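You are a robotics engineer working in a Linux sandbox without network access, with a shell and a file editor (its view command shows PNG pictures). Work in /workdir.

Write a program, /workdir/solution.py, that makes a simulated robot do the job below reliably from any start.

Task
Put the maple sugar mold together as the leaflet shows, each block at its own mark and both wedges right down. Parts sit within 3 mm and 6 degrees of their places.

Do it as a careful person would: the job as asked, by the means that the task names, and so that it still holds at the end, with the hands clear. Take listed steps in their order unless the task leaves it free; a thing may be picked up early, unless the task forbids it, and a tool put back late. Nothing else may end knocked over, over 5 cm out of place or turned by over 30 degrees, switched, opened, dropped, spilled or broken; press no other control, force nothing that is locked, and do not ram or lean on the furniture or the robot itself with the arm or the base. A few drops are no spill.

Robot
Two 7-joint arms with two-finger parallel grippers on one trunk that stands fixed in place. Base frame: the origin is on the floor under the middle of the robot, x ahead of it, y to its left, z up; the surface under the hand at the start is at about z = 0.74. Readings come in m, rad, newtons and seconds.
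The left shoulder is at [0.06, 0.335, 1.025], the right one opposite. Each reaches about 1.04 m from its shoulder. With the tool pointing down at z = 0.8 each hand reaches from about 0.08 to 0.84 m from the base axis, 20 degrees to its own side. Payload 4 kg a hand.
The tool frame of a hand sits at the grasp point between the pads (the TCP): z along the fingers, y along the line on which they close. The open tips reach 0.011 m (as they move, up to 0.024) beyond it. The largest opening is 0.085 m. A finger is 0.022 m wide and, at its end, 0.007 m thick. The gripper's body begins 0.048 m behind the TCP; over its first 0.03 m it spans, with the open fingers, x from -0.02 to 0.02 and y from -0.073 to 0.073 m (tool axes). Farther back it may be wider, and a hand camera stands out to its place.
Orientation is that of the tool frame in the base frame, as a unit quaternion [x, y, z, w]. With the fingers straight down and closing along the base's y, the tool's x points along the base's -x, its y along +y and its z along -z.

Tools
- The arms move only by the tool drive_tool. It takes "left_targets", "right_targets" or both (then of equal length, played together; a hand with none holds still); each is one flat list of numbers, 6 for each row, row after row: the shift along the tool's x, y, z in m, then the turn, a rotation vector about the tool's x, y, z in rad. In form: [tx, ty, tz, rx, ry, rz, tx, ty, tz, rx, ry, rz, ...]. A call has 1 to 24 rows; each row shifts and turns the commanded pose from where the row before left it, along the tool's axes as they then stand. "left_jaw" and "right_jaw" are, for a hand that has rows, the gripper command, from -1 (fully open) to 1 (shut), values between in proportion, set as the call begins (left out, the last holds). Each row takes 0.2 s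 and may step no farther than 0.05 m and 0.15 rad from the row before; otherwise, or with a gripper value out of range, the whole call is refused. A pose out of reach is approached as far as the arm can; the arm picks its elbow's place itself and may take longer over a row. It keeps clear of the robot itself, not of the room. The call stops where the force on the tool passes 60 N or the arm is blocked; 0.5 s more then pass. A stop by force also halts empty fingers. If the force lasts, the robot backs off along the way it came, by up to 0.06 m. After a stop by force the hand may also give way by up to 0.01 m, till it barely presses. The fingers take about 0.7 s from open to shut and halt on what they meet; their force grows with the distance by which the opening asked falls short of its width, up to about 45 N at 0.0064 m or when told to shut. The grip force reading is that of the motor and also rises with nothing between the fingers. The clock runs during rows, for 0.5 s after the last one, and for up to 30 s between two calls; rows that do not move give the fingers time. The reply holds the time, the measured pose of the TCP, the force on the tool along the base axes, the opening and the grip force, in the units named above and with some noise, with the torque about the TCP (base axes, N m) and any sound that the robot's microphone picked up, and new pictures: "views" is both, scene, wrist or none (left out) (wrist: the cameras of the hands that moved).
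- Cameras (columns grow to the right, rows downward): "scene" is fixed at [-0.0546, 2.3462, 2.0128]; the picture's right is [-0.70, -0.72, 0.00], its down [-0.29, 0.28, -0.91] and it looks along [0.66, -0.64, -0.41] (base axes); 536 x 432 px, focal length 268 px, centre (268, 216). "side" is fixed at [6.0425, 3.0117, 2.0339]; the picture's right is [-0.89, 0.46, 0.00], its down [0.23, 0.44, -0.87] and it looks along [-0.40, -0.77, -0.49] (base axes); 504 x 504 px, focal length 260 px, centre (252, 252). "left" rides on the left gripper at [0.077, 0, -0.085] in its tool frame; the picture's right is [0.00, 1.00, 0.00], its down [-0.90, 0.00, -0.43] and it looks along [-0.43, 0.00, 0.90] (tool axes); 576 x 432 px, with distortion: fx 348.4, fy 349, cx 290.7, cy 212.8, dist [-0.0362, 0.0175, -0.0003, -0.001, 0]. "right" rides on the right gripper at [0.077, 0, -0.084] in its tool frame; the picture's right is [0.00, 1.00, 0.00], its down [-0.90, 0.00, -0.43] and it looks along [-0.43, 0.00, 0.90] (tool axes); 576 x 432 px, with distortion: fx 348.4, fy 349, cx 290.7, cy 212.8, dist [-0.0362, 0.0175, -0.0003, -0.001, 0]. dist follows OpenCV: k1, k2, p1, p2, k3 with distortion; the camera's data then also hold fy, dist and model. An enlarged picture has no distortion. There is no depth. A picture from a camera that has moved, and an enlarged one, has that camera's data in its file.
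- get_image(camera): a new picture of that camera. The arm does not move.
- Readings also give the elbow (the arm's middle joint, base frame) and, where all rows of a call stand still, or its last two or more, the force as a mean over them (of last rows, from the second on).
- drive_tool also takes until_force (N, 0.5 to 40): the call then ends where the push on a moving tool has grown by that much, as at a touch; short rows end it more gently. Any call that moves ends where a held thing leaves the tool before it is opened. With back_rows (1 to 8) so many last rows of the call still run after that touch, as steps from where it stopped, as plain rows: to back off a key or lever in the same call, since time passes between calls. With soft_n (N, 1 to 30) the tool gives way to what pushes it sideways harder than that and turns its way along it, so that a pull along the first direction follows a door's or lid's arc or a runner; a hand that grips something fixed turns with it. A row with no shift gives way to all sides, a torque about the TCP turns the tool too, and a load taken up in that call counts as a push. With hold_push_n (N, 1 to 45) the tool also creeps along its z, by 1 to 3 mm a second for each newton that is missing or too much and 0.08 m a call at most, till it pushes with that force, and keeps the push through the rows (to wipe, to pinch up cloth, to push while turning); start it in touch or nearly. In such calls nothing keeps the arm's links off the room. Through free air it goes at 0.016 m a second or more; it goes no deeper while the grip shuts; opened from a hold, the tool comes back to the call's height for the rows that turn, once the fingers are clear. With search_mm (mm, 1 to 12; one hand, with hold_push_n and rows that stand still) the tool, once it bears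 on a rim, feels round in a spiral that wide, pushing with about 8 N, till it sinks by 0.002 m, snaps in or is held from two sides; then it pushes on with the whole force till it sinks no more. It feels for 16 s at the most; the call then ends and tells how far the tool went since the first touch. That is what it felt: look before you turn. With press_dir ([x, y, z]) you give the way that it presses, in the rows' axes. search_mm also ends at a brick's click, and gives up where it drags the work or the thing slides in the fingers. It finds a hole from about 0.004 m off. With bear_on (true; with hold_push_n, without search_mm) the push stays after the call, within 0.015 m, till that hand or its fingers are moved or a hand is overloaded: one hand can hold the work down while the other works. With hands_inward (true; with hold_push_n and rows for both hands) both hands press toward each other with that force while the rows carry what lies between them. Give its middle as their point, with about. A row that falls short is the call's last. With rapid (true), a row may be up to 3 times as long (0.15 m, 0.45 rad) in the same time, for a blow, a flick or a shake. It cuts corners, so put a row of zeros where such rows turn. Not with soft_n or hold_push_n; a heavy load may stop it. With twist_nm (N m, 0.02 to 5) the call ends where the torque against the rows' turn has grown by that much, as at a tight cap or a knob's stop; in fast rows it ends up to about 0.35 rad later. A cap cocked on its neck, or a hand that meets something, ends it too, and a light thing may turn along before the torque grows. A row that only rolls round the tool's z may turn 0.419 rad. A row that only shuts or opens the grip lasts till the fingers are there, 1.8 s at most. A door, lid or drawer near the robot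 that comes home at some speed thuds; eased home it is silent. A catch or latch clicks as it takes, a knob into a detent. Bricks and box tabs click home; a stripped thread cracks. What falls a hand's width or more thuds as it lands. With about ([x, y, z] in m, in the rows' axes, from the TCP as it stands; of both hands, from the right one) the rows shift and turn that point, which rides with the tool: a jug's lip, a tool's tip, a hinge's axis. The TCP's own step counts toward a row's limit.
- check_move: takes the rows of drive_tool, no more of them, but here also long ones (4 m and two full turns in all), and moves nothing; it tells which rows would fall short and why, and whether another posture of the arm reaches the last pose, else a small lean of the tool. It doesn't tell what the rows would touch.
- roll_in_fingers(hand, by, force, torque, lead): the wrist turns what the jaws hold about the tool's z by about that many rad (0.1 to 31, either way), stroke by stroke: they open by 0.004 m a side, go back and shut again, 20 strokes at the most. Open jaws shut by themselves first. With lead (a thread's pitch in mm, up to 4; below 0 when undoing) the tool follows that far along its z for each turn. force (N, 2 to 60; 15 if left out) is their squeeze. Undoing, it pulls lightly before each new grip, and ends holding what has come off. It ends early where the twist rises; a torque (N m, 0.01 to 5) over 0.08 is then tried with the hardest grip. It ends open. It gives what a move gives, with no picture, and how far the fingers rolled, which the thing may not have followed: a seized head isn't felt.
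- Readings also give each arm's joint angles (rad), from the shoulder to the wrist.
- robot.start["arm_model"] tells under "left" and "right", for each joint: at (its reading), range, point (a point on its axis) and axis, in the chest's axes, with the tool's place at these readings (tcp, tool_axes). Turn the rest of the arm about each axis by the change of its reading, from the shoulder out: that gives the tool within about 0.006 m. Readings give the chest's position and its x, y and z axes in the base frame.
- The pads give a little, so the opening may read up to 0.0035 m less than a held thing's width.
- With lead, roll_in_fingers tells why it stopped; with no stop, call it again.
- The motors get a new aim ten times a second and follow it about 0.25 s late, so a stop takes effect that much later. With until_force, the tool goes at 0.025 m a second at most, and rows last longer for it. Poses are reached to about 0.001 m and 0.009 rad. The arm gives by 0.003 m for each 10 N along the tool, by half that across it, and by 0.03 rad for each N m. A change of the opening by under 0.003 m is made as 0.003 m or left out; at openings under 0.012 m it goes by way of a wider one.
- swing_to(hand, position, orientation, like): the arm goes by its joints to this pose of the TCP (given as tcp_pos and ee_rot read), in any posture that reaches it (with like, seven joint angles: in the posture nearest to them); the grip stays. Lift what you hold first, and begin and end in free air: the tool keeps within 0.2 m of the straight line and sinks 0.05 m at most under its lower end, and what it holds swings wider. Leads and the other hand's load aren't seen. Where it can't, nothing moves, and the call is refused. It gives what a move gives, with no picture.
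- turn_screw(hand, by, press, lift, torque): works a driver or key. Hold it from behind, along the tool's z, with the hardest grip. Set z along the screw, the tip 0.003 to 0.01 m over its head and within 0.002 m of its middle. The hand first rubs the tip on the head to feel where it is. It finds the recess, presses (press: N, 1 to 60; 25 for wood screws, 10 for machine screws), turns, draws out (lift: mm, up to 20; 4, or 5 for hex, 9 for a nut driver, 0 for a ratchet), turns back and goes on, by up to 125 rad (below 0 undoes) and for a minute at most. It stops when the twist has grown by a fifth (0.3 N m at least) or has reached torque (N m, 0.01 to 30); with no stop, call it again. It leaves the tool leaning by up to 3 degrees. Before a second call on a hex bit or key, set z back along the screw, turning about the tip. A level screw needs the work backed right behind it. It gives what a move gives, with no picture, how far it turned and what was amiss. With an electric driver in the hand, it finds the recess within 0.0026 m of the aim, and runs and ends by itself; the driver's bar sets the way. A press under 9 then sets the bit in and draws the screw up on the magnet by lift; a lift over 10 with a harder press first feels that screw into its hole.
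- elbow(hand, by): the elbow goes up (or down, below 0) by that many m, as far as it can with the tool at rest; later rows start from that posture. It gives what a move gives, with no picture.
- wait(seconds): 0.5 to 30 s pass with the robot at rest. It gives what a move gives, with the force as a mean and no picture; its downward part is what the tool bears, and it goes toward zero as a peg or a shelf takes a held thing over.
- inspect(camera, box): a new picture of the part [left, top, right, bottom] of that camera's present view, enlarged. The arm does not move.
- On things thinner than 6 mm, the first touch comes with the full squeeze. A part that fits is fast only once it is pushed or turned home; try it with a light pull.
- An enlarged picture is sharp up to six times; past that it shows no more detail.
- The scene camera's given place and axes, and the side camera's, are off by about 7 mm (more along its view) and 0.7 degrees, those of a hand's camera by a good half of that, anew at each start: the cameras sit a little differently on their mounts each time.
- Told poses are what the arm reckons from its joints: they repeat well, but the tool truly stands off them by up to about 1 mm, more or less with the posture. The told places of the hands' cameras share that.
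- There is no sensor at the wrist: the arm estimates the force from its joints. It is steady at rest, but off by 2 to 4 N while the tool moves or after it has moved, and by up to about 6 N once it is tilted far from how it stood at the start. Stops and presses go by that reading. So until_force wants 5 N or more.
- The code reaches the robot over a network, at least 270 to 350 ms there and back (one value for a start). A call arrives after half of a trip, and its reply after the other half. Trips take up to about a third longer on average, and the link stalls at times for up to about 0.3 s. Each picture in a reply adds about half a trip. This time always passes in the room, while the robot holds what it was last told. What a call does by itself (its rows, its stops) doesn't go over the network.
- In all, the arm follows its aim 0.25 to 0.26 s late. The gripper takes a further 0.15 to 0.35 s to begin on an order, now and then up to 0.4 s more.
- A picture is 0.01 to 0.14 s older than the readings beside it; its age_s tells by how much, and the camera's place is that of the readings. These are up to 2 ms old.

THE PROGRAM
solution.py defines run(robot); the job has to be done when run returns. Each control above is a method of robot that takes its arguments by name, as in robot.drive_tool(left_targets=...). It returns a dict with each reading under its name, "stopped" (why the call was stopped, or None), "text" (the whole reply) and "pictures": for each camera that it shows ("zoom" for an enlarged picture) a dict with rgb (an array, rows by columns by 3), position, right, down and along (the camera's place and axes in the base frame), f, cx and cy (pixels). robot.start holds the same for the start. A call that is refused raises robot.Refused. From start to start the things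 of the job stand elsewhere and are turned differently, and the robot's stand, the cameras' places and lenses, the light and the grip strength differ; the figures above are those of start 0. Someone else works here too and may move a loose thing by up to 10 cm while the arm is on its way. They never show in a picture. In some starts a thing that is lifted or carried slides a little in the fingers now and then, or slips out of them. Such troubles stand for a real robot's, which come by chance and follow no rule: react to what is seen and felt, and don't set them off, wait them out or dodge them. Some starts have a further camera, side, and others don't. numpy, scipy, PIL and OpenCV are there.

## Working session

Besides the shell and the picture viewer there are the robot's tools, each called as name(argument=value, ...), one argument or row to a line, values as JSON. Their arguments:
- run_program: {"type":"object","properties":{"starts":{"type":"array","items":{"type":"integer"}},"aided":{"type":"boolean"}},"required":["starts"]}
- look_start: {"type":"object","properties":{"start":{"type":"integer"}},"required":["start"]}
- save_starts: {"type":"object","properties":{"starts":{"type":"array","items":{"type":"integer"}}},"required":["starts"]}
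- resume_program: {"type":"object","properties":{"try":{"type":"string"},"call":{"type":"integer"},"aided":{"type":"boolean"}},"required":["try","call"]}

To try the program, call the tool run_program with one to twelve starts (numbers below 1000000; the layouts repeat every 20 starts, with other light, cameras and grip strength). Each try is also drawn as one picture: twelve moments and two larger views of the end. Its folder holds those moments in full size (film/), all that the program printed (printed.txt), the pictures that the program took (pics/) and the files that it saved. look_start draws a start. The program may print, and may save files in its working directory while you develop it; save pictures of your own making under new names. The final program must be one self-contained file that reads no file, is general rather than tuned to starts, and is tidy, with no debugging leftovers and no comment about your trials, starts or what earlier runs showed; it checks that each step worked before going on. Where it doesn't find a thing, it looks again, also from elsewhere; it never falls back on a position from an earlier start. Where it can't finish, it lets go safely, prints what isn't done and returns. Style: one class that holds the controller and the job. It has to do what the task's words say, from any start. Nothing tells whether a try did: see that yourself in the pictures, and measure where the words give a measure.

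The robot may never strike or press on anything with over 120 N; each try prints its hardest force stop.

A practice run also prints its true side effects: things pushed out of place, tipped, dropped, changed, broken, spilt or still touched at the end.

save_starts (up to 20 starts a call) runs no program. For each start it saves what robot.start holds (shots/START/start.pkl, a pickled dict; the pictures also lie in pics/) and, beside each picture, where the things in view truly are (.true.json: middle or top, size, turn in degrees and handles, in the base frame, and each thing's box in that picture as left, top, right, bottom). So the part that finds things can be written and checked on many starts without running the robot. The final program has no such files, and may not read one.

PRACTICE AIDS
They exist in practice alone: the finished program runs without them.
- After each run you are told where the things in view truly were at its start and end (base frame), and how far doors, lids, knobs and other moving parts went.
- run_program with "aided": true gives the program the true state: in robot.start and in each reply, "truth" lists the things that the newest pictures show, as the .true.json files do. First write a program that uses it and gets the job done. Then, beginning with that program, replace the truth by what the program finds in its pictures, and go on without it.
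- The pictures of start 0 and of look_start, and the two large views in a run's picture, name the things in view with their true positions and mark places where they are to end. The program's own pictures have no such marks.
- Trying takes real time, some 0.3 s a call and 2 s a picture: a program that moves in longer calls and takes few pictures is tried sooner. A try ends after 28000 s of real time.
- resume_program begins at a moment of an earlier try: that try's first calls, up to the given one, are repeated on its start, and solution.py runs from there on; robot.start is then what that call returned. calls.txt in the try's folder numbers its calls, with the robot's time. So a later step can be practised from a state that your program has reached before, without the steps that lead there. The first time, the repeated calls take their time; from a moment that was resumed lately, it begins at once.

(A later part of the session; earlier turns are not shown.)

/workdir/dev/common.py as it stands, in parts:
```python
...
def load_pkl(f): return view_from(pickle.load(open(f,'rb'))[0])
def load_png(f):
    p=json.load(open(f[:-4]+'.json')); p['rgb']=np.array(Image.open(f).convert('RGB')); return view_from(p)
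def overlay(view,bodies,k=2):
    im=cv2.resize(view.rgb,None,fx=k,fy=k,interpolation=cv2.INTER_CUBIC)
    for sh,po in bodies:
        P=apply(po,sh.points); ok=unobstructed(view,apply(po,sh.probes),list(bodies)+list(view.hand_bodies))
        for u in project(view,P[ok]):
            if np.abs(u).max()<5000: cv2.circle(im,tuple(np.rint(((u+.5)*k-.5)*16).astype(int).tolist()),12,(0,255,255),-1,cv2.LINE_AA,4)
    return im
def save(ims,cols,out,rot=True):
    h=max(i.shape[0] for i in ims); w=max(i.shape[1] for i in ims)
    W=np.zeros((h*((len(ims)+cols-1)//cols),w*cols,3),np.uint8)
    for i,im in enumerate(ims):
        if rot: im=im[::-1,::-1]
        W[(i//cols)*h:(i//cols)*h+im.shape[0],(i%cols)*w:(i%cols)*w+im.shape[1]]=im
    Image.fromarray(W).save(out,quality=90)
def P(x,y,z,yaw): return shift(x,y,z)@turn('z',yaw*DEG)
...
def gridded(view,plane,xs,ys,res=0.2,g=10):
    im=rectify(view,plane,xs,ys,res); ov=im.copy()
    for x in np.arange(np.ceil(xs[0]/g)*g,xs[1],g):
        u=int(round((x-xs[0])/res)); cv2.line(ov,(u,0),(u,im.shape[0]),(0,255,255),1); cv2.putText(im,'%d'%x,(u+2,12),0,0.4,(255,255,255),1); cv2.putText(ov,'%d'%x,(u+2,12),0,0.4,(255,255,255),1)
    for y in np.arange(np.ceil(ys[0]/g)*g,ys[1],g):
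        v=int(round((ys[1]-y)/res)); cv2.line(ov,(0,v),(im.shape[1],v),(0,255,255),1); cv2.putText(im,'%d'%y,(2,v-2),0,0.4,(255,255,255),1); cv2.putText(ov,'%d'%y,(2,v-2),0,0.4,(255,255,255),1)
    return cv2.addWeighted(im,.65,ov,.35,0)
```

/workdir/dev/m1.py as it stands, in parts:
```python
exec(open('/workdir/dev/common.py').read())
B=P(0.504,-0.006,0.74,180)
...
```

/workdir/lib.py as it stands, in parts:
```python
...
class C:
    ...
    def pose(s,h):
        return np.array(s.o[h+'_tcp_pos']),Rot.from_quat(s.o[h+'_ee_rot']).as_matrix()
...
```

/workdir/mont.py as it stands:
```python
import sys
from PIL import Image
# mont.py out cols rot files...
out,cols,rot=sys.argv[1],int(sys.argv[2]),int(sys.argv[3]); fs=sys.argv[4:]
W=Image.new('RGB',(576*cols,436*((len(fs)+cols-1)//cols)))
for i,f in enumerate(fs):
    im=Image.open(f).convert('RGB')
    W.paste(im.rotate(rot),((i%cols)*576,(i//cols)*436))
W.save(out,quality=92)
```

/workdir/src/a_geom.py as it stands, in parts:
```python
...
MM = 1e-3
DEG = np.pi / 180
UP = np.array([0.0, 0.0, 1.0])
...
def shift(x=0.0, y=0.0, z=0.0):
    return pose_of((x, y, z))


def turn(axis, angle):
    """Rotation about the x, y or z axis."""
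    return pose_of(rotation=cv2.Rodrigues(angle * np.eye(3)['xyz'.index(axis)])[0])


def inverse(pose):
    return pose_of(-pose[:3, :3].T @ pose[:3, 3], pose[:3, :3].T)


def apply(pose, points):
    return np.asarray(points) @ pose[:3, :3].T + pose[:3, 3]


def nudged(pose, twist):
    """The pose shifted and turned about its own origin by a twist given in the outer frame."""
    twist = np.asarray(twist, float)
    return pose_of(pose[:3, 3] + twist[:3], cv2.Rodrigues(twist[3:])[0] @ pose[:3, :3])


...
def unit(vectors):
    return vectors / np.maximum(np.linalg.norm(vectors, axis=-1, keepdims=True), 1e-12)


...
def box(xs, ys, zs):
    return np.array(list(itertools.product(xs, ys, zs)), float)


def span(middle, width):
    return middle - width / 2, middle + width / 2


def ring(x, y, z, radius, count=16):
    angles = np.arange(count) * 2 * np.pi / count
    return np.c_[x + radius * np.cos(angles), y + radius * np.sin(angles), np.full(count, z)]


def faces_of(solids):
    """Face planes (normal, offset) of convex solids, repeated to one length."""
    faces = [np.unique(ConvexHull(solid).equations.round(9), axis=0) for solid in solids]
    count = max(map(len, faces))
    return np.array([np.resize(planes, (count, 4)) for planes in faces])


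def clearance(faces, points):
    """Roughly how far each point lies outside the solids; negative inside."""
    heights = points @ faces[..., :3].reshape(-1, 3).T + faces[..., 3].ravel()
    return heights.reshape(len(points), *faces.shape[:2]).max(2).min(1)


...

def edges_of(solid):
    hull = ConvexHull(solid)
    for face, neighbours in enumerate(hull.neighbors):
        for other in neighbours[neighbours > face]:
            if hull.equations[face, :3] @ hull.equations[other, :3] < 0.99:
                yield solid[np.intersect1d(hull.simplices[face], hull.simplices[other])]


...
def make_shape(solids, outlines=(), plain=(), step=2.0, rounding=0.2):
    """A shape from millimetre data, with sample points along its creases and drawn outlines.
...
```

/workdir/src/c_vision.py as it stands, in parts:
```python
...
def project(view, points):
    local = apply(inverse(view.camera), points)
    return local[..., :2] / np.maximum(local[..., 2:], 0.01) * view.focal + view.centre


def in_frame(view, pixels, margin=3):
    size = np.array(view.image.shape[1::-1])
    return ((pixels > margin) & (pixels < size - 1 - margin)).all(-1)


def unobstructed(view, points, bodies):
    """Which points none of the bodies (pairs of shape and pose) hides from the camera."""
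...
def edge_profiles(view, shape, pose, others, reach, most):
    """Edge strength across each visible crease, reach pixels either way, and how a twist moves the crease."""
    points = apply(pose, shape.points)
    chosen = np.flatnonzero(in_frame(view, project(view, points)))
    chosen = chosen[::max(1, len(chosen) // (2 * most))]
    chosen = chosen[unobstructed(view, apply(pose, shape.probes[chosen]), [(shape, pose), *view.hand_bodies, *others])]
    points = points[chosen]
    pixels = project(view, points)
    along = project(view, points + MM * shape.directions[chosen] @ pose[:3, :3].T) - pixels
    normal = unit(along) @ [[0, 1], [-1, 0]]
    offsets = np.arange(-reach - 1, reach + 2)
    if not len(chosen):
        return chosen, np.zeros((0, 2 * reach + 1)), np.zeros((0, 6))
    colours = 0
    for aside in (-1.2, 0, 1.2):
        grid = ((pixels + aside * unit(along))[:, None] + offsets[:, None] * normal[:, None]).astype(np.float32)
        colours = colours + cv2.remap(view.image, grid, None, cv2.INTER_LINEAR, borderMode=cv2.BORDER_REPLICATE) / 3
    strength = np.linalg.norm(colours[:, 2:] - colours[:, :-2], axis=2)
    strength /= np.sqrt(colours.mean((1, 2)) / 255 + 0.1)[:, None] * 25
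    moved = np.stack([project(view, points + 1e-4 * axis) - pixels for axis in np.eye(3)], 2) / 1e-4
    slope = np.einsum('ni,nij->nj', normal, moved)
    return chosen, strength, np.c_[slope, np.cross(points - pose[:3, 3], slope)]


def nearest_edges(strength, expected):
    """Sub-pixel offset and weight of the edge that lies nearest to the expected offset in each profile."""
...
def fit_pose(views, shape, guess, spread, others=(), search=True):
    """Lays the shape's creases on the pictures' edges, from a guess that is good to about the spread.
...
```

run_program(
  starts=[0],
  aided=true,
)

```text
start 0: the program ran to its end; ended at 153 s after 100 calls; force stops 0; side effects: none; picture: runs/005_start0/film.png
truly, at the start (base frame, m): mold base middle [0.504, -0.006, 0.771], turned -180.0 degrees; tree block middle [0.413, -0.384, 0.749], turned 95.0 degrees; heart block middle [0.522, -0.175, 0.756], turned -85.0 degrees; star block middle [0.525, -0.304, 0.76], turned 45.0 degrees; divider middle [0.61, -0.245, 0.783], turned -90.0 degrees; divider middle [0.61, -0.305, 0.783], turned -90.0 degrees; divider middle [0.61, -0.365, 0.783], turned -90.0 degrees; mold side middle [0.508, 0.32, 0.773], turned -90.0 degrees; yoke middle [0.62, 0.391, 0.773], turned 0.0 degrees; wedge middle [0.683, 0.354, 0.781], turned -90.0 degrees; mold side middle [0.56, 0.32, 0.773], turned 90.0 degrees; yoke middle [0.62, 0.247, 0.773], turned 0.0 degrees; wedge middle [0.683, 0.284, 0.781], turned -90.0 degrees; mold print board middle [0.565, -0.305, 0.752], turned -90.0 degrees; mold frame board middle [0.598, 0.32, 0.76], turned -90.0 degrees; sugar mold leaflet middle [0.847, 0.077, 0.873], turned -92.0 degrees
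truly, at the end (base frame, m): mold base middle [0.504, -0.02, 0.771], turned -180.0 degrees; heart block middle [0.522, -0.175, 0.756], turned -85.0 degrees; star block middle [0.525, -0.304, 0.76], turned 45.0 degrees; mold side middle [0.508, 0.32, 0.773], turned -90.0 degrees; yoke middle [0.62, 0.391, 0.773], turned 0.0 degrees; wedge middle [0.683, 0.354, 0.781], turned -90.0 degrees; mold side middle [0.56, 0.319, 0.773], turned 90.0 degrees; yoke middle [0.621, 0.245, 0.773], turned 0.0 degrees; mold frame board middle [0.598, 0.319, 0.76], turned -90.0 degrees; sugar mold leaflet middle [0.847, 0.077, 0.873], turned -92.0 degrees; mold print board middle [0.565, -0.305, 0.752], turned -90.0 degrees
ft [0.62 0.12 1.02] err [ 0.  -0.2 -0.9] [ 0.16 -0.    0.32] None 122.3 [-0.1, -0.4, -0.4]
go left [0.5 0.2 0.9] err [-0.1 -0.2  0.9] [-0.34  0.   -0.11] None 126.2 [1.1, 0.2, 0.2]
(0.0005, 0, 0) [0.5002, 0.1997, 0.9009] [0.0, 1.0, -0.002, 0.0] [0.8, 0.3, 0.2] 128.0
(0.0005, 0, 0) [0.4994, 0.1986, 0.9008] [0.0, 1.0, -0.002, 0.0] [1.0, 0.5, 0.1] 129.1
(0.0005, 0, 0) [0.4988, 0.1996, 0.901] [0.0, 1.0, -0.002, 0.0] [1.1, 0.2, -0.2] 130.1
(-0.0005, 0, 0) [0.4988, 0.1995, 0.901] [0.0, 1.0, -0.002, 0.0] [0.8, 0.4, -0.4] 131.2
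(-0.0005, 0, 0) [0.4997, 0.1995, 0.901] [0.0, 1.0, -0.002, 0.0] [0.3, 0.3, 0.2] 132.3
(-0.0005, 0, 0) [0.4996, 0.1994, 0.9014] [0.0, 1.0, -0.002, 0.0] [0.6, 0.2, 0.4] 133.4
(0, 0.0003, 0) [0.4996, 0.1994, 0.9013] [0.0, 1.0, -0.002, 0.0] [0.6, 0.2, 0.4] 134.5
(0, 0.0003, 0) [0.5005, 0.2005, 0.9012] [0.0, 1.0, -0.002, 0.0] [0.6, 0.2, 0.0] 135.6
(0, 0.0003, 0) [0.5004, 0.2003, 0.9012] [0.0, 1.0, -0.002, 0.0] [0.4, 0.2, 0.0] 136.6
(0, 0, 0.005) [0.5007, 0.1999, 0.896] [0.001, 1.0, -0.002, 0.0] [0.9, 0.5, -0.6] 137.7
(0, 0, 0.005) [0.5004, 0.2001, 0.8911] [0.001, 1.0, -0.002, 0.0] [0.8, 0.8, 0.0] 138.8
(0, 0, 0.005) [0.5001, 0.1998, 0.8859] [0.001, 1.0, -0.002, 0.0] [0.1, 0.1, 0.6] 140.0
(0, 0, 0) [0.5003, 0.1999, 0.8863] [0.0, 1.0, -0.002, 0.0] [0.0, 0.1, 0.5] 141.1
(0, 0, 0) [0.5002, 0.1999, 0.8862] [0.0, 1.0, -0.002, 0.0] [0.2, 0.2, 0.3] 142.2
go left [0.5  0.09 0.85] err [ 0.1  0.9 -0.1] [ 0.23 -0.23  0.  ] None 144.5 [0.8, 0.5, 0.1]
jaw left 0 0.0 36.2 147.3 [0.4996, 0.0899, 0.8502]
go left [0.5   0.09  0.772] err [-0.3  0.6 -1. ] [-0.11  0.23  0.  ] None 148.6 [0.0, -0.3, 0.5]
t: 150.7
left_tcp_pos: [0.5001, 0.0625, 0.7727]
left_ee_rot: [-0.001, 1.0, 0.0, -0.001]
left_wrist_force: [1.3, 3.1, 4.1]
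left_ft_torque: [0.13, 0.15, 0.08]
left_finger_gap: 0.0
left_grasp_force: 36.3
left_joint angles: [0.182, 0.918, -0.628, 1.581, 0.66, 0.866, 2.077]
left_elbow: [0.3879, 0.2759, 1.283]
right_tcp_pos: [0.6196, -0.1265, 1.0575]
right_ee_rot: [0.615, -0.614, -0.352, -0.349]
right_wrist_force: [2.7, 0.5, -2.7]
right_ft_torque: [0.2, 0.2, 0.29]
right_finger_gap: 0.0853
right_grasp_force: 0.0
right_joint angles: [-0.319, 0.759, -0.4, 1.258, -0.801, 1.306, -1.274]
right_elbow: [0.3309, -0.426, 1.332]
left joints allow a turn about the tool's z of: [1.222, -6.283]
chest position: [0.0, 0.0001, 1.0249]
chest axes: [[1.0, 0.0, 0.0], [0.0, 1.0, 0.0], [0.0, 0.0, 1.0]]
go left [0.5  0.09 0.9 ] err [-0.5 -1.2 -0.7] [ 0.    0.23 -0.34] None 152.5 [0.5, 0.2, 0.1]
```

```bash
cd /workdir; R=$(ls -d runs/*|tail -1); head -60 $R/printed.txt | cut -c1-900
```

```text
{'stopped': None, 'text': 'left hand would fall short: row 1, 2, 3 (row 1: joint 6, 7 at its end (1 is at the shoulder); short by 0.002 m and 0.332 rad; no clear posture reaches the last pose from here)', 'left hand would fall short': 'row 1, 2, 3 (row 1: joint 6, 7 at its end (1 is at the shoulder); short by 0.002 m and 0.332 rad; no clear posture reaches the last pose from here)', 'truth': [{'name': 'mold base', 'centre': [0.504, -0.006, 0.771], 'size': [0.286, 0.138, 0.063], 'yaw': -180.0, 'tilt': 0, 'foot_top_z': [0.74, 0.803]}, {'name': 'tree block', 'centre': [0.413, -0.384, 0.749], 'size': [0.048, 0.054, 0.019], 'yaw': 95.0, 'tilt': 0, 'foot_top_z': [0.74, 0.759]}, {'name': 'heart block', 'centre': [0.522, -0.175, 0.756], 'size': [0.048, 0.054, 0.019], 'yaw': -85.0, 'tilt': 15, 'foot_top_z': [0.74, 0.772]}, {'name': 'star block', 'centre': [0.525, -0.304, 0.76], 'size': [0.048, 0.
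{'stopped': None, 'text': 'every row is in reach', 'every row is in reach': '', 'truth': [{'name': 'mold base', 'centre': [0.504, -0.006, 0.771], 'size': [0.286, 0.138, 0.063], 'yaw': -180.0, 'tilt': 0, 'foot_top_z': [0.74, 0.803]}, {'name': 'tree block', 'centre': [0.413, -0.384, 0.749], 'size': [0.048, 0.054, 0.019], 'yaw': 95.0, 'tilt': 0, 'foot_top_z': [0.74, 0.759]}, {'name': 'heart block', 'centre': [0.522, -0.175, 0.756], 'size': [0.048, 0.054, 0.019], 'yaw': -85.0, 'tilt': 15, 'foot_top_z': [0.74, 0.772]}, {'name': 'star block', 'centre': [0.525, -0.304, 0.76], 'size': [0.048, 0.054, 0.019], 'yaw': 45.0, 'tilt': 0, 'foot_top_z': [0.751, 0.77]}, {'name': 'divider', 'centre': [0.61, -0.245, 0.783], 'size': [0.008, 0.065, 0.06], 'yaw': -90.0, 'tilt': 0, 'foot_top_z': [0.753, 0.813]}, {'name': 'divider', 'centre': [0.61, -0.305, 0.783], 'size': [0.008, 0.065, 0.06], 'yaw': -90.0, 'ti
go left [0.45 0.4  1.  ] err [0.5 0.  0.5] [-0.11 -0.11 -0.23] None 2.5 [0.5, -0.2, -0.7]
go right [0.4826 0.     0.9523] err [ 0.1 -0.  -0.5] [-0.25 -0.03 -0.21] None 5.0 [-0.3, -0.3, -0.6]
go right [0.4668 0.0911 0.9269] err [-0.6  0.3  0.8] [0.28 0.32 0.16] None 9.8 [-3.0, 1.2, 1.9]
go right [0.5173 0.0474 0.9463] err [-0.3 -0.  -0. ] [ 0.17 -0.11 -0.2 ] None 13.9 [-2.4, 1.7, -0.3]
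go right [ 0.438  -0.384   0.8517] err [ 2.5 -1.   1. ] [-0.03 -0.08  0.47] None 19.6 [-0.7, 0.5, 1.2]
go right [ 0.55   -0.304   0.8627] err [ 0.4 -0.3 -0.3] [-0.29  0.38 -0.3 ] None 21.9 [-1.9, 0.9, -1.3]
go right [ 0.547  -0.175   0.8577] err [-0.5  0.3  0.7] [-0.11 -0.32  0.02] None 24.2 [-0.8, 0.3, 0.9]
go right [ 0.45 -0.3   0.95] err [ 0.  -1.7  0.1] [ 0.23 -0.57  0.23] None 26.8 [-0.1, -0.1, 0.9]
jaw right 0.085 0.0853 0.0 27.9 [0.4507, -0.3011, 0.9496]
jaw right 0.06 0.0605 0.1 30.2 [0.4507, -0.3011, 0.9496]
jaw right 0.04 0.0405 0.0 32.3 [0.4507, -0.3011, 0.9496]
jaw right 0.02 0.0205 0.1 34.6 [0.4507, -0.3011, 0.9496]
jaw right 0.0 0.0 33.3 36.8 [0.4507, -0.3011, 0.9496]
jaw right 0.085 0.0853 0.0 39.6 [0.4507, -0.3011, 0.9496]
go left [0.5495 0.32   0.973 ] err [-0.5  1.3 -1. ] [0.03 0.16 0.23] None 41.4 [1.3, 0.6, 0.2]
go left [0.4757 0.2577 0.9469] err [-0.2 -0.2  0.5] [-0.37 -0.02 -0.21] None 45.6 [0.5, -0.4, -0.1]
go left [0.675  0.28   0.8827] err [-4.1 -0.4  1.3] [ 0.3  -0.77  0.99] None 50.3 [0.9, 0.0, 0.1]
go left [0.62  0.247 0.87 ] err [0.1 0.5 0. ] [ 0.24 -0.08 -0.16] None 54.4 [1.4, 1.0, -0.5]
jaw left 0.04 0.0405 0.1 56.2 [0.62, 0.2472, 0.8703]
go left [0.62  0.247 0.797] err [ 0.2 -1.  -0.1] [ 0.08  0.08 -0.32] None 57.5 [-0.2, -0.5, 0.1]
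jaw left 0 0.022 45.0 59.2 [0.6198, 0.2468, 0.797]
go left [0.62  0.247 0.95 ] err [ 0.5  0.8 -0.4] [-0.08  0.08 -0.16] None 60.9 [0.4, 1.6, -1.8]
go left [0.62 0.16 1.02] err [ 0.  -0.4  0.7] [-0.11  0.34  0.23] None 64.8 [0.0, 0.0, -1.0]
go right [ 0.62 -0.2   0.98] err [ 0.3 -0.4 -0.8] [ 0.16  0.32 -0.16] None 68.2 [-0.9, 0.6, 1.2]
go right [ 0.62 -0.2   0.98] err [ 0.1 -0.2  0.2] [-0.11 -0.    0.11] None 71.6 [-0.3, 0.3, 0.1]
go right [ 0.62 -0.2   0.98] err [ 0.6 -0.1  1.1] [ 0.16 -0.32 -0.4 ] None 74.8 [-1.9, 1.0, 0.1]
go right [ 0.62   -0.1262  1.0582] err [-0.1  0.  -1. ] [-0.2   0.1   0.15] None 77.3 [1.5, -0.2, -1.4]
go left [0.62 0.16 1.02] err [0.2 0.  0.3] [ 0.1   0.1  -0.05] None 81.0 [-0.3, -0.2, -0.6]
go left [0.62 0.16 1.02] err [ 0.4 -0.1  0.1] [-0.16 -0.16  0.  ] None 85.2 [0.0, 0.6, 0.3]
go left [0.62  0.247 0.95 ] err [-0.1  0.4 -0.1] [ 0.08 -0.08 -0.16] None 88.0 [-0.9, -0.6, -0.4]
go left [0.62  0.247 0.798] err [ 0.7 -1.4  2.4] [ 0.16 -0.    0.32] None 89.7 [-0.5, 0.9, 5.2]
jaw left 0.04 0.0395 0.1 92.4 [0.6214, 0.247, 0.8002]
go left [0.62  0.247 0.9  ] err [-1.5  0.7 -2.1] [-0.24 -0.08 -0.16] None 93.9 [0.2, 0.7, -1.0]
go left [0.683 0.284 0.87 ] err [ 0.1  0.6 -0.8] [ 0.    0.46 -0.11] None 97.1 [-0.1, 1.0, 0.6]
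go left [0.683 0.284 0.82 ] err [-0.4 -0.8  1.1] [ 0.11 -0.23  0.  ] None 98.5 [-0.4, 0.8, 0.7]
jaw left 0 0.022 44.7 100.2 [0.6827, 0.2835, 0.8211]
go left [0.683 0.284 0.95 ] err [-0.1  0.   0.1] [-0.34  0.    0.  ] None 102.0 [-0.2, 1.4, -0.5]
go left [0.62 0.12 1.02] err [ 0.7  0.1 -1. ] [0.23 0.   0.23] None 104.5 [0.2, -0.1, -0.4]
go left [0.62 0.12 1.02] err [-0.2 -0.8  0.2] [ 0.24  0.08 -0.32] None 108.4 [-0.5, 0.1, -0.6]
go left [0.683 0.284 0.95 ] err [ 0.1  0.3 -0.2] [-0.23  0.11  0.46] None 112.3 [0.2, 0.1, -0.4]
go left [0.683 0.284 0.821] err [ 6.8  0.3 23.3] [ 0.46 -1.95 -0.23] None 113.9 [1.5, 1.0, 30.9]
jaw left 0.085 0.0853 0.1 116.8 [0.6903, 0.285, 0.8439]
go left [0.683 0.284 0.95 ] err [ -4.1   0.3 -23.3] [-0.34  1.49 -0.46] None 119.0 [-0.1, 0.8, -0.3]
go left [0.62 0.12 1.02] err [ 0.  -0.2 -0.9] [ 0.16 -0.    0.32] None 122.3 [-0.1, -0.4, -0.4]
go left [0.5 0.2 0.9] err [-0.1 -0.2  0.9] [-0.34  0.   -0.11] None 126.2 [1.1, 0.2, 0.2]
(0.0005, 0, 0) [0.5002, 0.1997, 0.9009] [0.0, 1.0, -0.002, 0.0] [0.8, 0.3, 0.2] 128.0
(0.0005, 0, 0) [0.4994, 0.1986, 0.9008] [0.0, 1.0, -0.002, 0.0] [1.0, 0.5, 0.1] 129.1
(0.0005, 0, 0) [0.4988, 0.1996, 0.901] [0.0, 1.0, -0.002, 0.0] [1.1, 0.2, -0.2] 130.1
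(-0.0005, 0, 0) [0.4988, 0.1995, 0.901] [0.0, 1.0, -0.002, 0.0] [0.8, 0.4, -0.4] 131.2
(-0.0005, 0, 0) [0.4997, 0.1995, 0.901] [0.0, 1.0, -0.002, 0.0] [0.3, 0.3, 0.2] 132.3
(-0.0005, 0, 0) [0.4996, 0.1994, 0.9014] [0.0, 1.0, -0.002, 0.0] [0.6, 0.2, 0.4] 133.4
(0, 0.0003, 0) [0.4996, 0.1994, 0.9013] [0.0, 1.0, -0.002, 0.0] [0.6, 0.2, 0.4] 134.5
(0, 0.0003, 0) [0.5005, 0.2005, 0.9012] [0.0, 1.0, -0.002, 0.0] [0.6, 0.2, 0.0] 135.6
(0, 0.0003, 0) [0.5004, 0.2003, 0.9012] [0.0, 1.0, -0.002, 0.0] [0.4, 0.2, 0.0] 136.6
(0, 0, 0.005) [0.5007, 0.1999, 0.896] [0.001, 1.0, -0.002, 0.0] [0.9, 0.5, -0.6] 137.7
(0, 0, 0.005) [0.5004, 0.2001, 0.8911] [0.001, 1.0, -0.002, 0.0] [0.8, 0.8, 0.0] 138.8
(0, 0, 0.005) [0.5001, 0.1998, 0.8859] [0.001, 1.0, -0.002, 0.0] [0.1, 0.1, 0.6] 140.0
(0, 0, 0) [0.5003, 0.1999, 0.8863] [0.0, 1.0, -0.002, 0.0] [0.0, 0.1, 0.5] 141.1
```

```bash
cd /workdir; R=runs/005_start0; python3 mont.py pics/a.jpg 3 180 $R/{Y1,Y2,W1,W2,H1,H2,H3,Yh,Wh}.png
```

```text
(no output)
```

View /workdir/pics/a.jpg

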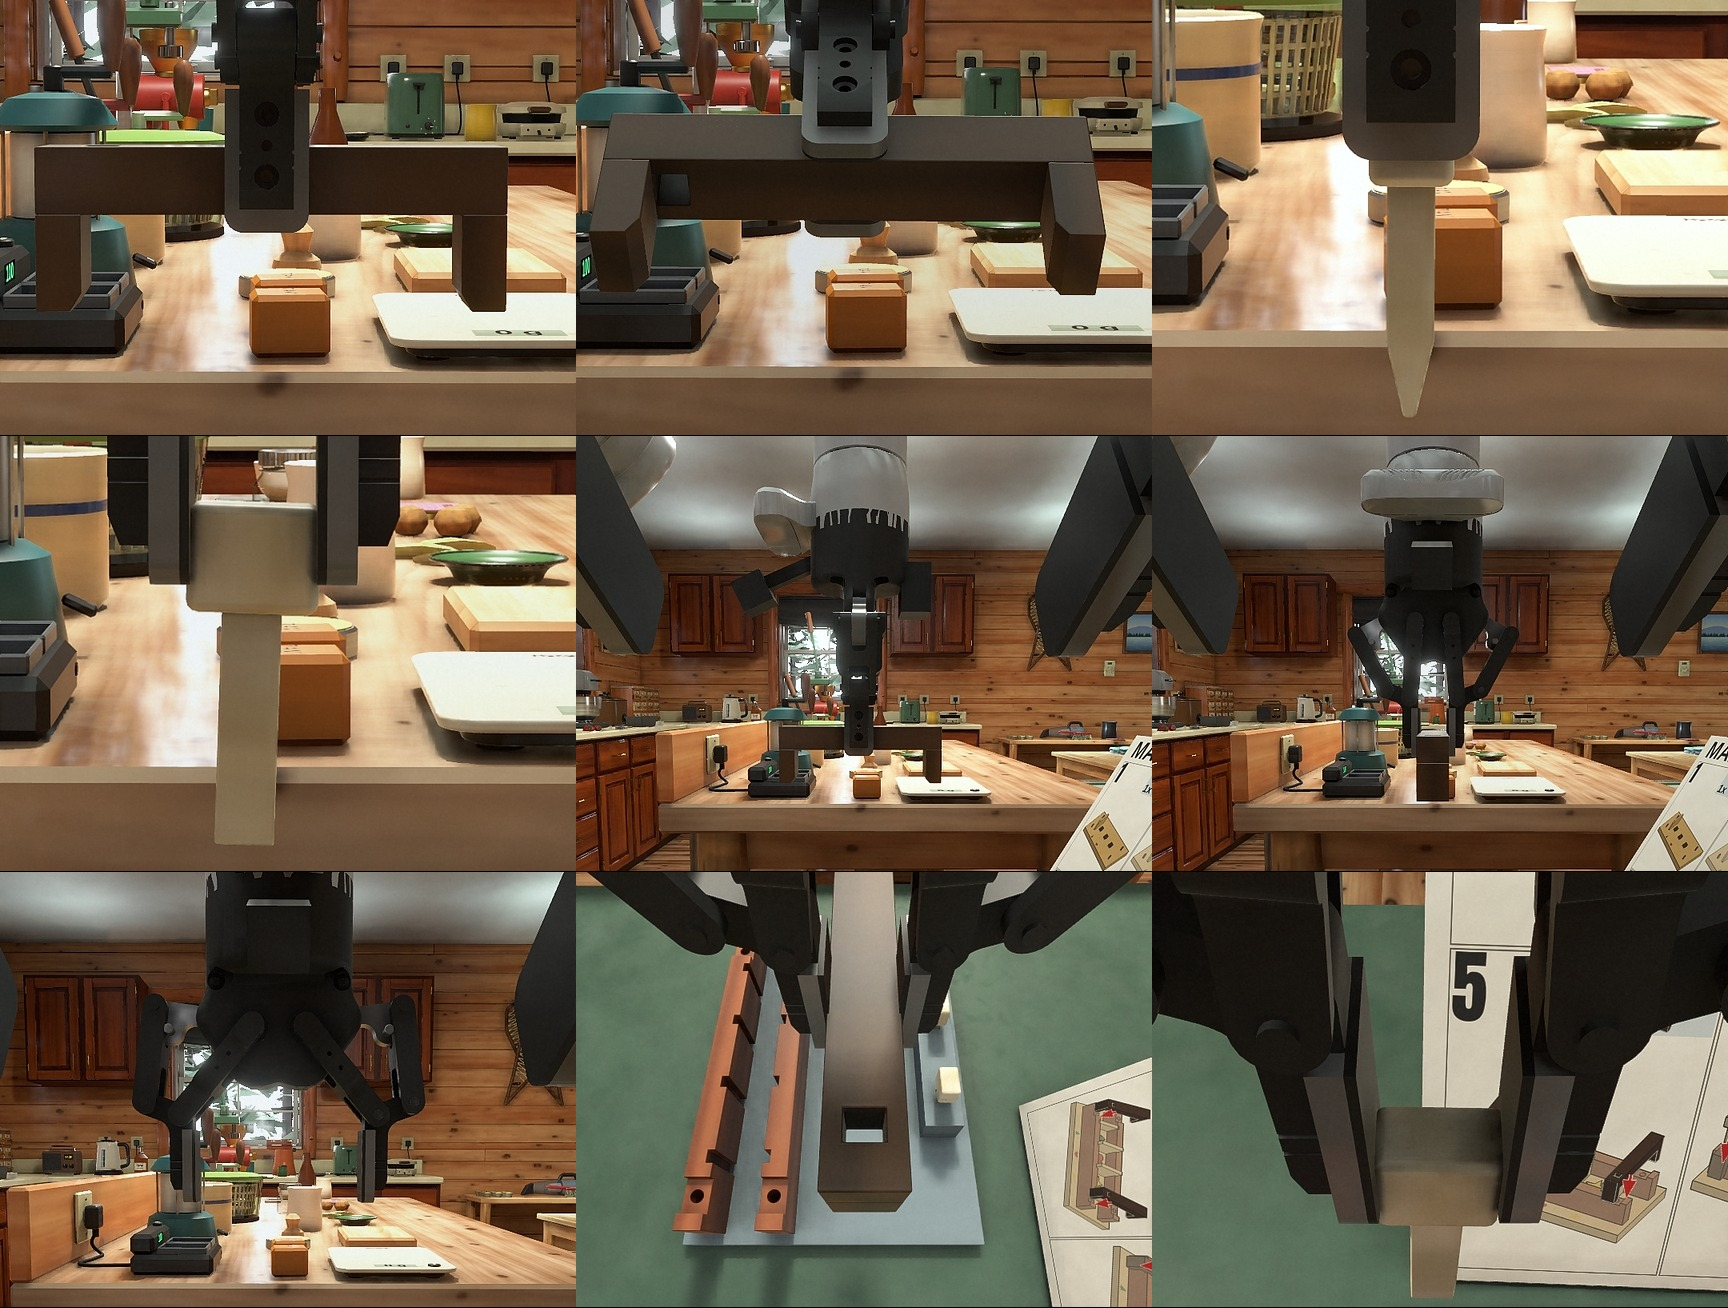

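```bash
cd /workdir; cat >> dev/common.py <<'E'
from scipy.spatial import cKDTree
def dimfit(build,params,groups,iters=5,free=None,show=None,spread=[.004]*3+[.01]*3):
    """groups: list of [views, pose, others]"""
    names=free or list(params)
    for it in range(iters):
        sh=build(**params); D=[]
        for n in names:
            s2=build(**{**params,n:params[n]+0.01}); d,i=cKDTree(np.c_[s2.points,np.abs(s2.directions)*1e-3]).query(np.c_[sh.points,np.abs(sh.directions)*1e-3]); dd=(s2.points[i]-sh.points)/0.01; dd[d>5e-5]=0; D.append(dd)
        D=np.stack(D,2); K=len(names); N=K+6*len(groups)
        A=[];b=[];w=[]
        for g,G in enumerate(groups):
            r=fit_pose(G[0],sh,G[1],spread,G[2] if len(G)>2 else (),search=it==0); G[1]=r.pose
            if it==iters-1: print(' support %.2f'%r.support,end='')
            for v in G[0]:
                ch,st,sl=edge_profiles(v,sh,r.pose,G[2] if len(G)>2 else (),8,5000)
                off,wt=nearest_edges(st,np.zeros(len(ch)))
                row=np.zeros((len(ch),N)); row[:,:K]=np.einsum('ni,nik->nk',sl[:,:3]@r.pose[:3,:3],D[ch]); row[:,K+6*g:K+6*g+6]=sl
                A.append(row);b.append(off);w.append(wt)
        A=np.vstack(A);b=np.concatenate(b);w=np.concatenate(w);x=np.zeros(N)
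        pr=np.r_[np.ones(K)*0.5,np.tile(np.array(spread)**-2.,len(groups))]
        for wd in (3,2,1.5,1,1):
            t=w/(1+((b-A@x)/wd)**2)**2; H=(A.T*t)@A+np.diag(pr); x=np.linalg.solve(H,A.T@(t*b))
        for i,n in enumerate(names): params[n]+=x[i]
        for g,G in enumerate(groups): G[1]=nudged(G[1],x[K+6*g:K+6*g+6])
    sd=np.sqrt(np.diag(np.linalg.inv(H)))
    print('\n',', '.join('%s %.2f(%.2f)'%(n,params[n],sd[i]) for i,n in enumerate(names)))
    return build(**params)
def L(r,*ns): return [load_pkl(glob.glob(f'/workdir/runs/{r:03d}_*/{n}.pkl')[0]) for n in ns]
E
cat > dev/m2.py <<'E'
exec(open('/workdir/dev/common.py').read())
def base(W,H,bx,by,bw,bh,wx,wt,wl,wh,px,py,pr,cy):
    s=[box(span(0,286),span(0,W),(0,H)),box(span(wx,wt),span(by,wl),(H,H+wh))]+[box(span(x,bw),span(by,bw),(H,H+bh)) for x in (-bx,0,bx)]
    c=[(x,cy+y) for x in (-px,px) for y in (-py,py)]
    return make_shape(s,[ring(x,y,H,pr) for x,y in c],[np.vstack([ring(x,y,H,pr-.1),ring(x,y,H+14,pr-.1)]) for x,y in c],step=2)
B=P(0.504,-0.006,0.74,180)
G=[[L(5,f'B{k}0',f'B{k}1',f'B{k}2'),B] for k in range(3)]+[[L(4,'b1','b1a','b1b'),B]]
sh=dimfit(base,dict(W=138,H=18,bx=58,by=3.5,bw=20,bh=5,wx=-87,wt=8,wl=65,wh=45,px=113,py=37,pr=4,cy=3.5),G)
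ims=[overlay(G[1][0][0],[(sh,G[1][1])],1.5),overlay(G[3][0][2],[(sh,G[3][1])],1.5)]
def side(W,H,n0,n1,nd,g0,g1,gw,gd,hx,hr):
    e=[-n0]+[v for x in (-g1,-g0,g0,g1) for v in span(x,gw)]+[n0]
    s=[box((-n0,n0),(-W/2,W/2-gd),(0,H))]+[box(e[i:i+2],(W/2-gd,W/2),(0,H)) for i in range(0,10,2)]
    for k in (-1,1): s+=[box((k*n0,k*n1),span(0,W),(0,H-nd)),box((k*n1,k*135),span(0,W),(0,H))]
    return make_shape(s,[ring(x,0,H-nd,hr) for x in (-hx,hx)])
S1=P(0.508,0.32,0.751,-90);S2=P(0.56,0.32,0.751,90)
VV=[L(5,'S00','S01','S02'),L(5,'S10','S11','S12'),L(3,'f0','f1'),L(3,'f2','f3')]
G=[[v,S] for v in VV for S in (S1,)]+[[VV[0],S2]]
sh=dimfit(side,dict(W=18,H=45,n0=101,n1=125,nd=6,g0=29,g1=87,gw=9.2,gd=5,hx=113,hr=4.6),G)
ims.append(overlay(G[2][0][1],[(sh,G[2][1])],1.5))
def yoke(W,H,T,lt,ch,cw,h0,h1,hw):
    s=[box(span(0,W),span(0,126),(H-T,H))]+[np.vstack([box(span(0,W),(k*63,k*(63-lt)),(ch,H-T)),box(span(0,W),(k*63,k*(63-lt+cw)),(0,))]) for k in (-1,1)]
    return make_shape(s,[box(span(0,hw),(h0,h1),(H,))[[0,1,3,2]]],step=1)
Y=P(0.62,0.247,0.751,0)
G=[[L(5,'Y0'),Y],[L(3,'f2','f4'),Y],[L(5,'S10'),Y],[L(5,'Y1'),P(0.62,0.16,1.02-0.046,-90)],[L(5,'Yh'),P(0.62,0.247,.95-0.046,0)]]
sh=dimfit(yoke,dict(W=22,H=44,T=18,lt=12,ch=6,cw=2.5,h0=-51.5,h1=-42.5,hw=11),G)
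ims.append(overlay(G[3][0][0],[(sh,G[3][1])],1.5))
save(ims,2,'pics/a.jpg')
E
python3 dev/m2.py
```

```text
 support 0.86 support 0.85 support 0.85 support 0.89
 W 137.86(0.04), H 15.98(0.07), bx 58.18(0.02), by 3.23(0.03), bw 19.68(0.02), bh 7.15(0.05), wx -87.13(0.03), wt 7.75(0.04), wl 63.41(0.08), wh 44.89(0.06), px 113.31(0.06), py 37.05(0.06), pr 3.86(0.05), cy 3.44(0.08)
 support 0.94 support 0.95 support 0.96 support 0.92 support 0.86
 W 17.99(0.02), H 44.99(0.08), n0 101.39(0.04), n1 124.76(0.04), nd 6.05(0.04), g0 29.06(0.02), g1 87.02(0.04), gw 9.27(0.04), gd 5.03(0.03), hx 113.11(0.05), hr 4.71(0.03)
 support 0.93 support 0.90 support 0.88 support 0.80 support 0.84
 W 22.18(0.03), H 44.27(0.06), T 18.17(0.03), lt 12.31(0.03), ch 5.92(0.15), cw 2.96(0.08), h0 -51.49(0.07), h1 -41.87(0.07), hw 11.37(0.08)
```

View /workdir/pics/a.jpg

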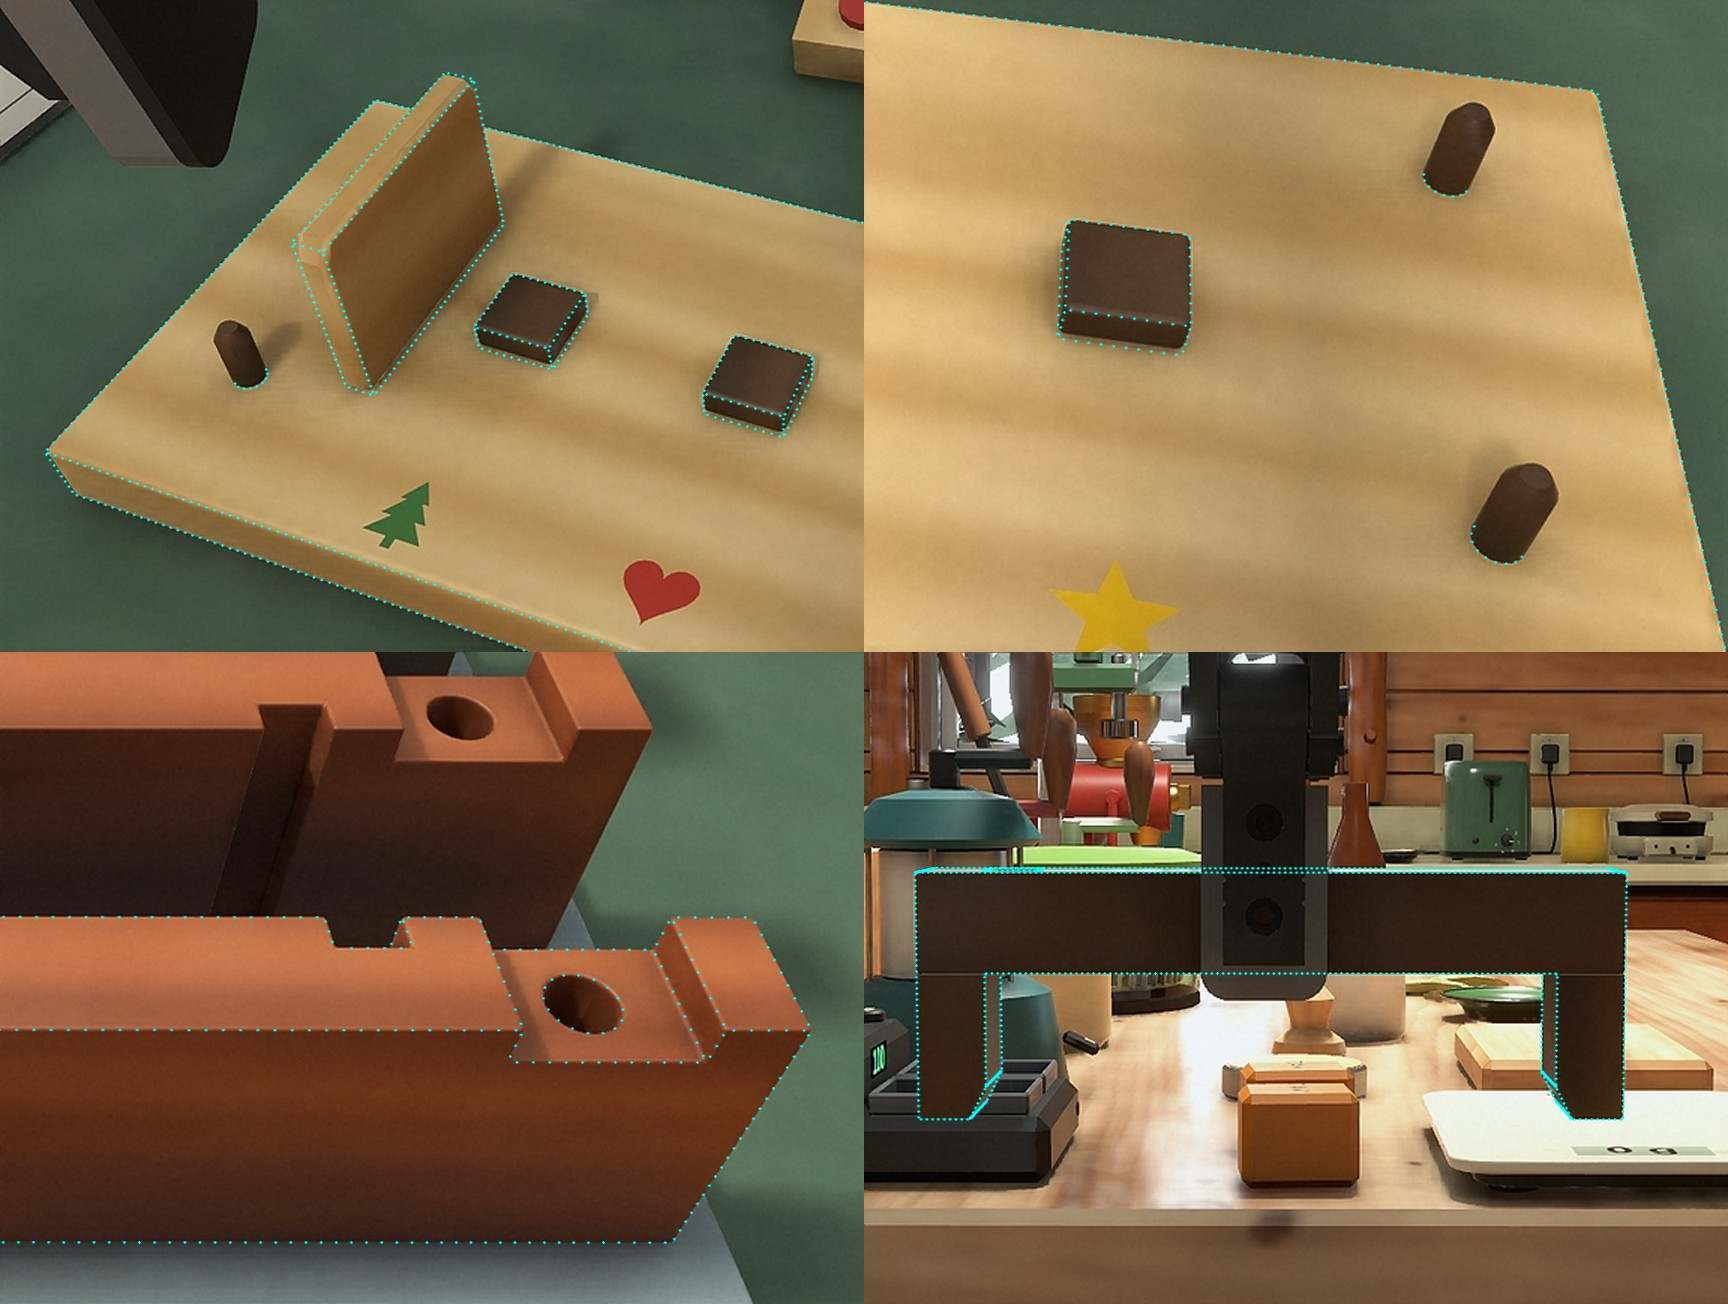

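```bash
cd /workdir; python3 - <<'E'
s=open('src/a_geom.py').read()
i=s.index('def edges_of')
s=s[:i]+'''def creases_of(solid, step):
    """Rows of point, direction and the two face normals, sampled along the edges of a convex solid."""
    hull = ConvexHull(solid)
    for face, neighbours in enumerate(hull.neighbors):
        for other in neighbours[neighbours > face]:
            normals = hull.equations[[face, other], :3]
            if normals[0] @ normals[1] < 0.999:
                start, end = solid[np.intersect1d(hull.simplices[face], hull.simplices[other])]
                yield from ((point, unit(end - start), *normals) for point in points_along(start, end, step))


def points_along(start, end, step):
    count = max(1, round(np.linalg.norm(end - start) / step))
    return start + (np.arange(count)[:, None] + 0.5) / count * (end - start)


def make_shape(sharp=(), smooth=(), outlines=(), step=2.0, sanding=0.15):
    """A shape from millimetre data, with sample points along its creases and flat outlines.

    The creases of the smooth solids show only where they lie on the silhouette.
    """
    solids = [solid * MM for solid in (*sharp, *smooth)]
    faces = faces_of(solids)
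    creases = [np.array(list(creases_of(solid, step * MM))) for solid in solids]
    for rows in creases[:len(sharp)]:
        rows[:, 2:] = 0
    creases = np.vstack(creases)
    points, directions = creases[:, 0], creases[:, 1]
    across = unit(np.cross(directions, np.eye(3)[np.abs(directions).argmin(1)]))
    angles = (np.arange(32) + 0.5)[:, None, None] * np.pi / 16
    spokes = np.cos(angles) * across + np.sin(angles) * np.cross(directions, across)
    free = np.array([clearance(faces, points + 0.2 * MM * spoke) > 0 for spoke in spokes])
    outward, opening = unit((spokes * free[..., None]).sum(0)), free.sum(0)
    probes = points + 0.1 * MM * outward
    creases[opening > 20, 0] -= sanding * MM * outward[opening > 20]
    rows = list(np.concatenate([creases, probes[:, None]], 1)[(opening > 0) & (opening != 16)])
    for outline in outlines:
        for start, end in zip(outline * MM, np.roll(outline, -1, 0) * MM):
            rows += [(point, unit(end - start), 0 * UP, 0 * UP, point + 0.3 * MM * UP)
                     for point in points_along(start, end, step * MM)]
    rows, corners = np.array(rows), np.vstack(solids)
    return Record(solids=solids, faces=faces, points=rows[:, 0], directions=rows[:, 1], normals=rows[:, 2:4],
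                  probes=rows[:, 4], corners=corners[ConvexHull(corners).vertices],
                  low=corners.min(0), high=corners.max(0))
'''
s=s.replace('''def ring(''','''def bevelled(xs, ys, zs, bevel):
    limits = np.array([xs, ys, zs], float)
    inner = limits + [bevel, -bevel]
    return np.vstack([box(*np.where(np.arange(3)[:, None] == axis, limits, inner)) for axis in range(3)])


def rectangle(xs, ys, z):
    return box(xs, ys, [z])[[0, 1, 3, 2]]


def ring(''')
open('src/a_geom.py','w').write(s)
s=open('src/c_vision.py').read()
s=s.replace('''    chosen = np.flatnonzero(in_frame(view, project(view, points)))
''','''    facing = np.einsum('nki,ni->nk', shape.normals, shape.points - apply(inverse(pose), view.camera[:3, 3]))
    chosen = np.flatnonzero(in_frame(view, project(view, points)) & (facing.prod(1) <= 0))
''')
open('src/c_vision.py','w').write(s)
s=open('dev/common.py').read()
s=s.replace("P=apply(po,sh.points); ok=unobstructed(view,apply(po,sh.probes),list(bodies)+list(view.hand_bodies))","P=apply(po,sh.points); ok=unobstructed(view,apply(po,sh.probes),list(bodies)+list(view.hand_bodies))&(np.einsum('nki,ni->nk',sh.normals,sh.points-apply(inverse(po),view.camera[:3,3])).prod(1)<=0)")
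open('dev/common.py','w').write(s)
E
echo "SHAPES={}" > src/b_parts.py
cat > dev/m3.py <<'E'
exec(open('/workdir/dev/common.py').read())
def base(Lx,W,H,by,bw,bh,bv,wt,wl,wh,pr,p1,p2,pt):
    c=[(x,3.5+y) for x in (-113,113) for y in (-37,37)]
    return make_shape([box(span(0,Lx),span(0,W),(0,H))],[bevelled(span(-87,wt),span(3.5,wl),(H-3,H+wh),1)]+[bevelled(span(x,bw),span(by,bw),(H-3,H+bh),bv) for x in (-58,0,58)]+[np.vstack([ring(x,y,H,pr,12),ring(x,y,H+p1,pr,12),ring(x,y,H+p2,pt,12)]) for x,y in c],step=2)
B=P(0.504,-0.006,0.74,180)
G=[[L(5,f'B{k}0',f'B{k}1',f'B{k}2'),B] for k in range(3)]+[[L(4,'b1','b1a','b1b'),B]]
sh=dimfit(base,dict(Lx=286,W=138,H=16,by=3.5,bw=20,bh=6,bv=0.8,wt=8,wl=64,wh=46,pr=4,p1=14,p2=18,pt=2),G)
ims=[overlay(G[3][0][1],[(sh,G[3][1])],1),overlay(G[3][0][2],[(sh,G[3][1])],1)]
def wedge(hw,ht,h0,bv,sw,st,t1,tt):
    return make_shape([np.vstack([box(span(0,sw),span(0,st),(t1,h0)),box(span(0,sw),span(0,tt),[0])])],[bevelled(span(0,hw),span(0,ht),(h0,58),bv)],step=0.7)
G=[[L(5,'W1'),P(0.62,0.12,1.02-0.069,-90)],[L(5,'W2'),P(0.62,0.12,1.02-0.069,0)],[L(4,'w1'),P(0.55,0.05,.92-0.056,-160)],[L(4,'w2'),P(0.55,0.05,.92-0.056,-135)]]
sh=dimfit(wedge,dict(hw=22,ht=14,h0=40,bv=1,sw=10,st=8,t1=12,tt=2.5),G,spread=[.003]*3+[.02]*3)
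ims+=[overlay(G[i][0][0],[(sh,G[i][1])],1) for i in (0,1)]
def pb(H,rl,rw,ry,rh):
    return make_shape([box(span(0,225),span(0,200),(0,H)),box(span(0,rl),span(ry,rw),(H,rh))])
G=[[L(4,'d0'),P(.565,-.305,.74,-90)],[L(4,'d1'),P(.565,-.305,.74,-90)],[[load_png('shots/0/pics/000_right.png')],P(.565,-.305,.74,-90)]]
sh=dimfit(pb,dict(H=11,rl=150,rw=85,ry=45,rh=25),G)
ims+=[overlay(G[0][0][0],[(sh,G[0][1])],1)]
def fb(H,rl,rw,ry,rh):
    return make_shape([box(span(0,285),span(0,225),(0,H)),box(span(0,rl),span(ry,rw),(H,rh))])
G=[[L(3,'f2','f4'),P(.598,.32,.74,-90)],[L(3,'f0'),P(.598,.32,.74,-90)],[[load_png('shots/0/pics/000_left.png')],P(.598,.32,.74,-90)]]
sh=dimfit(fb,dict(H=11,rl=100,rw=26,ry=85,rh=41),G)
ims+=[overlay(G[0][0][0],[(sh,G[0][1])],1)]
blk=make_shape([box(span(0,48),span(0,54),(0,16))],step=1)
for n,p in (('tree',P(.413,-.384,.74,95)),('star',P(.525,-.304,.751,45)),('heart',P(.522,-.175,.756,-85)@turn('y',15*DEG)@shift(z=-.0095))):
    v=L(5,n); r=max((fit_pose(v,blk,p@turn('y',a*DEG),[.004]*3+[.05]*3) for a in (0,-30)),key=lambda r:r.support); print(n,r.support)
    ims.append(gridded(v[0],r.pose@shift(z=.019),(-28,28),(-22,22),0.1,5)[::-1,::-1])
save(ims,3,'pics/a.jpg')
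E
python3 dev/m3.py
```

```text
 support 0.94 support 0.92 support 0.95 support 0.95
 Lx 285.16(0.06), W 137.41(0.04), H 15.91(0.07), by 3.25(0.03), bw 19.83(0.04), bh 7.73(0.09), bv 1.05(0.07), wt 7.70(0.09), wl 64.24(0.12), wh 45.37(0.10), pr 3.98(0.02), p1 13.27(0.13), p2 16.76(0.26), pt 2.03(0.21)
 support 0.70 support 0.48 support 0.81 support 0.62
 hw 22.08(0.08), ht 13.84(0.07), h0 39.89(0.07), bv 1.36(0.07), sw 10.13(0.04), st 7.83(0.04), t1 12.53(0.15), tt 1.96(0.10)
 support 0.49 support 0.80 support 0.80
 H 12.52(0.46), rl 151.79(0.16), rw 83.09(0.10), ry 43.44(0.08), rh 25.89(0.48)
 support 0.67 support 0.54 support 0.73
 H 12.71(0.11), rl 100.77(0.39), rw 30.29(0.14), ry 86.57(0.10), rh 41.42(0.15)
tree 0.9151939359017812
star 0.9153709199897738
heart 0.9328188615609676
```

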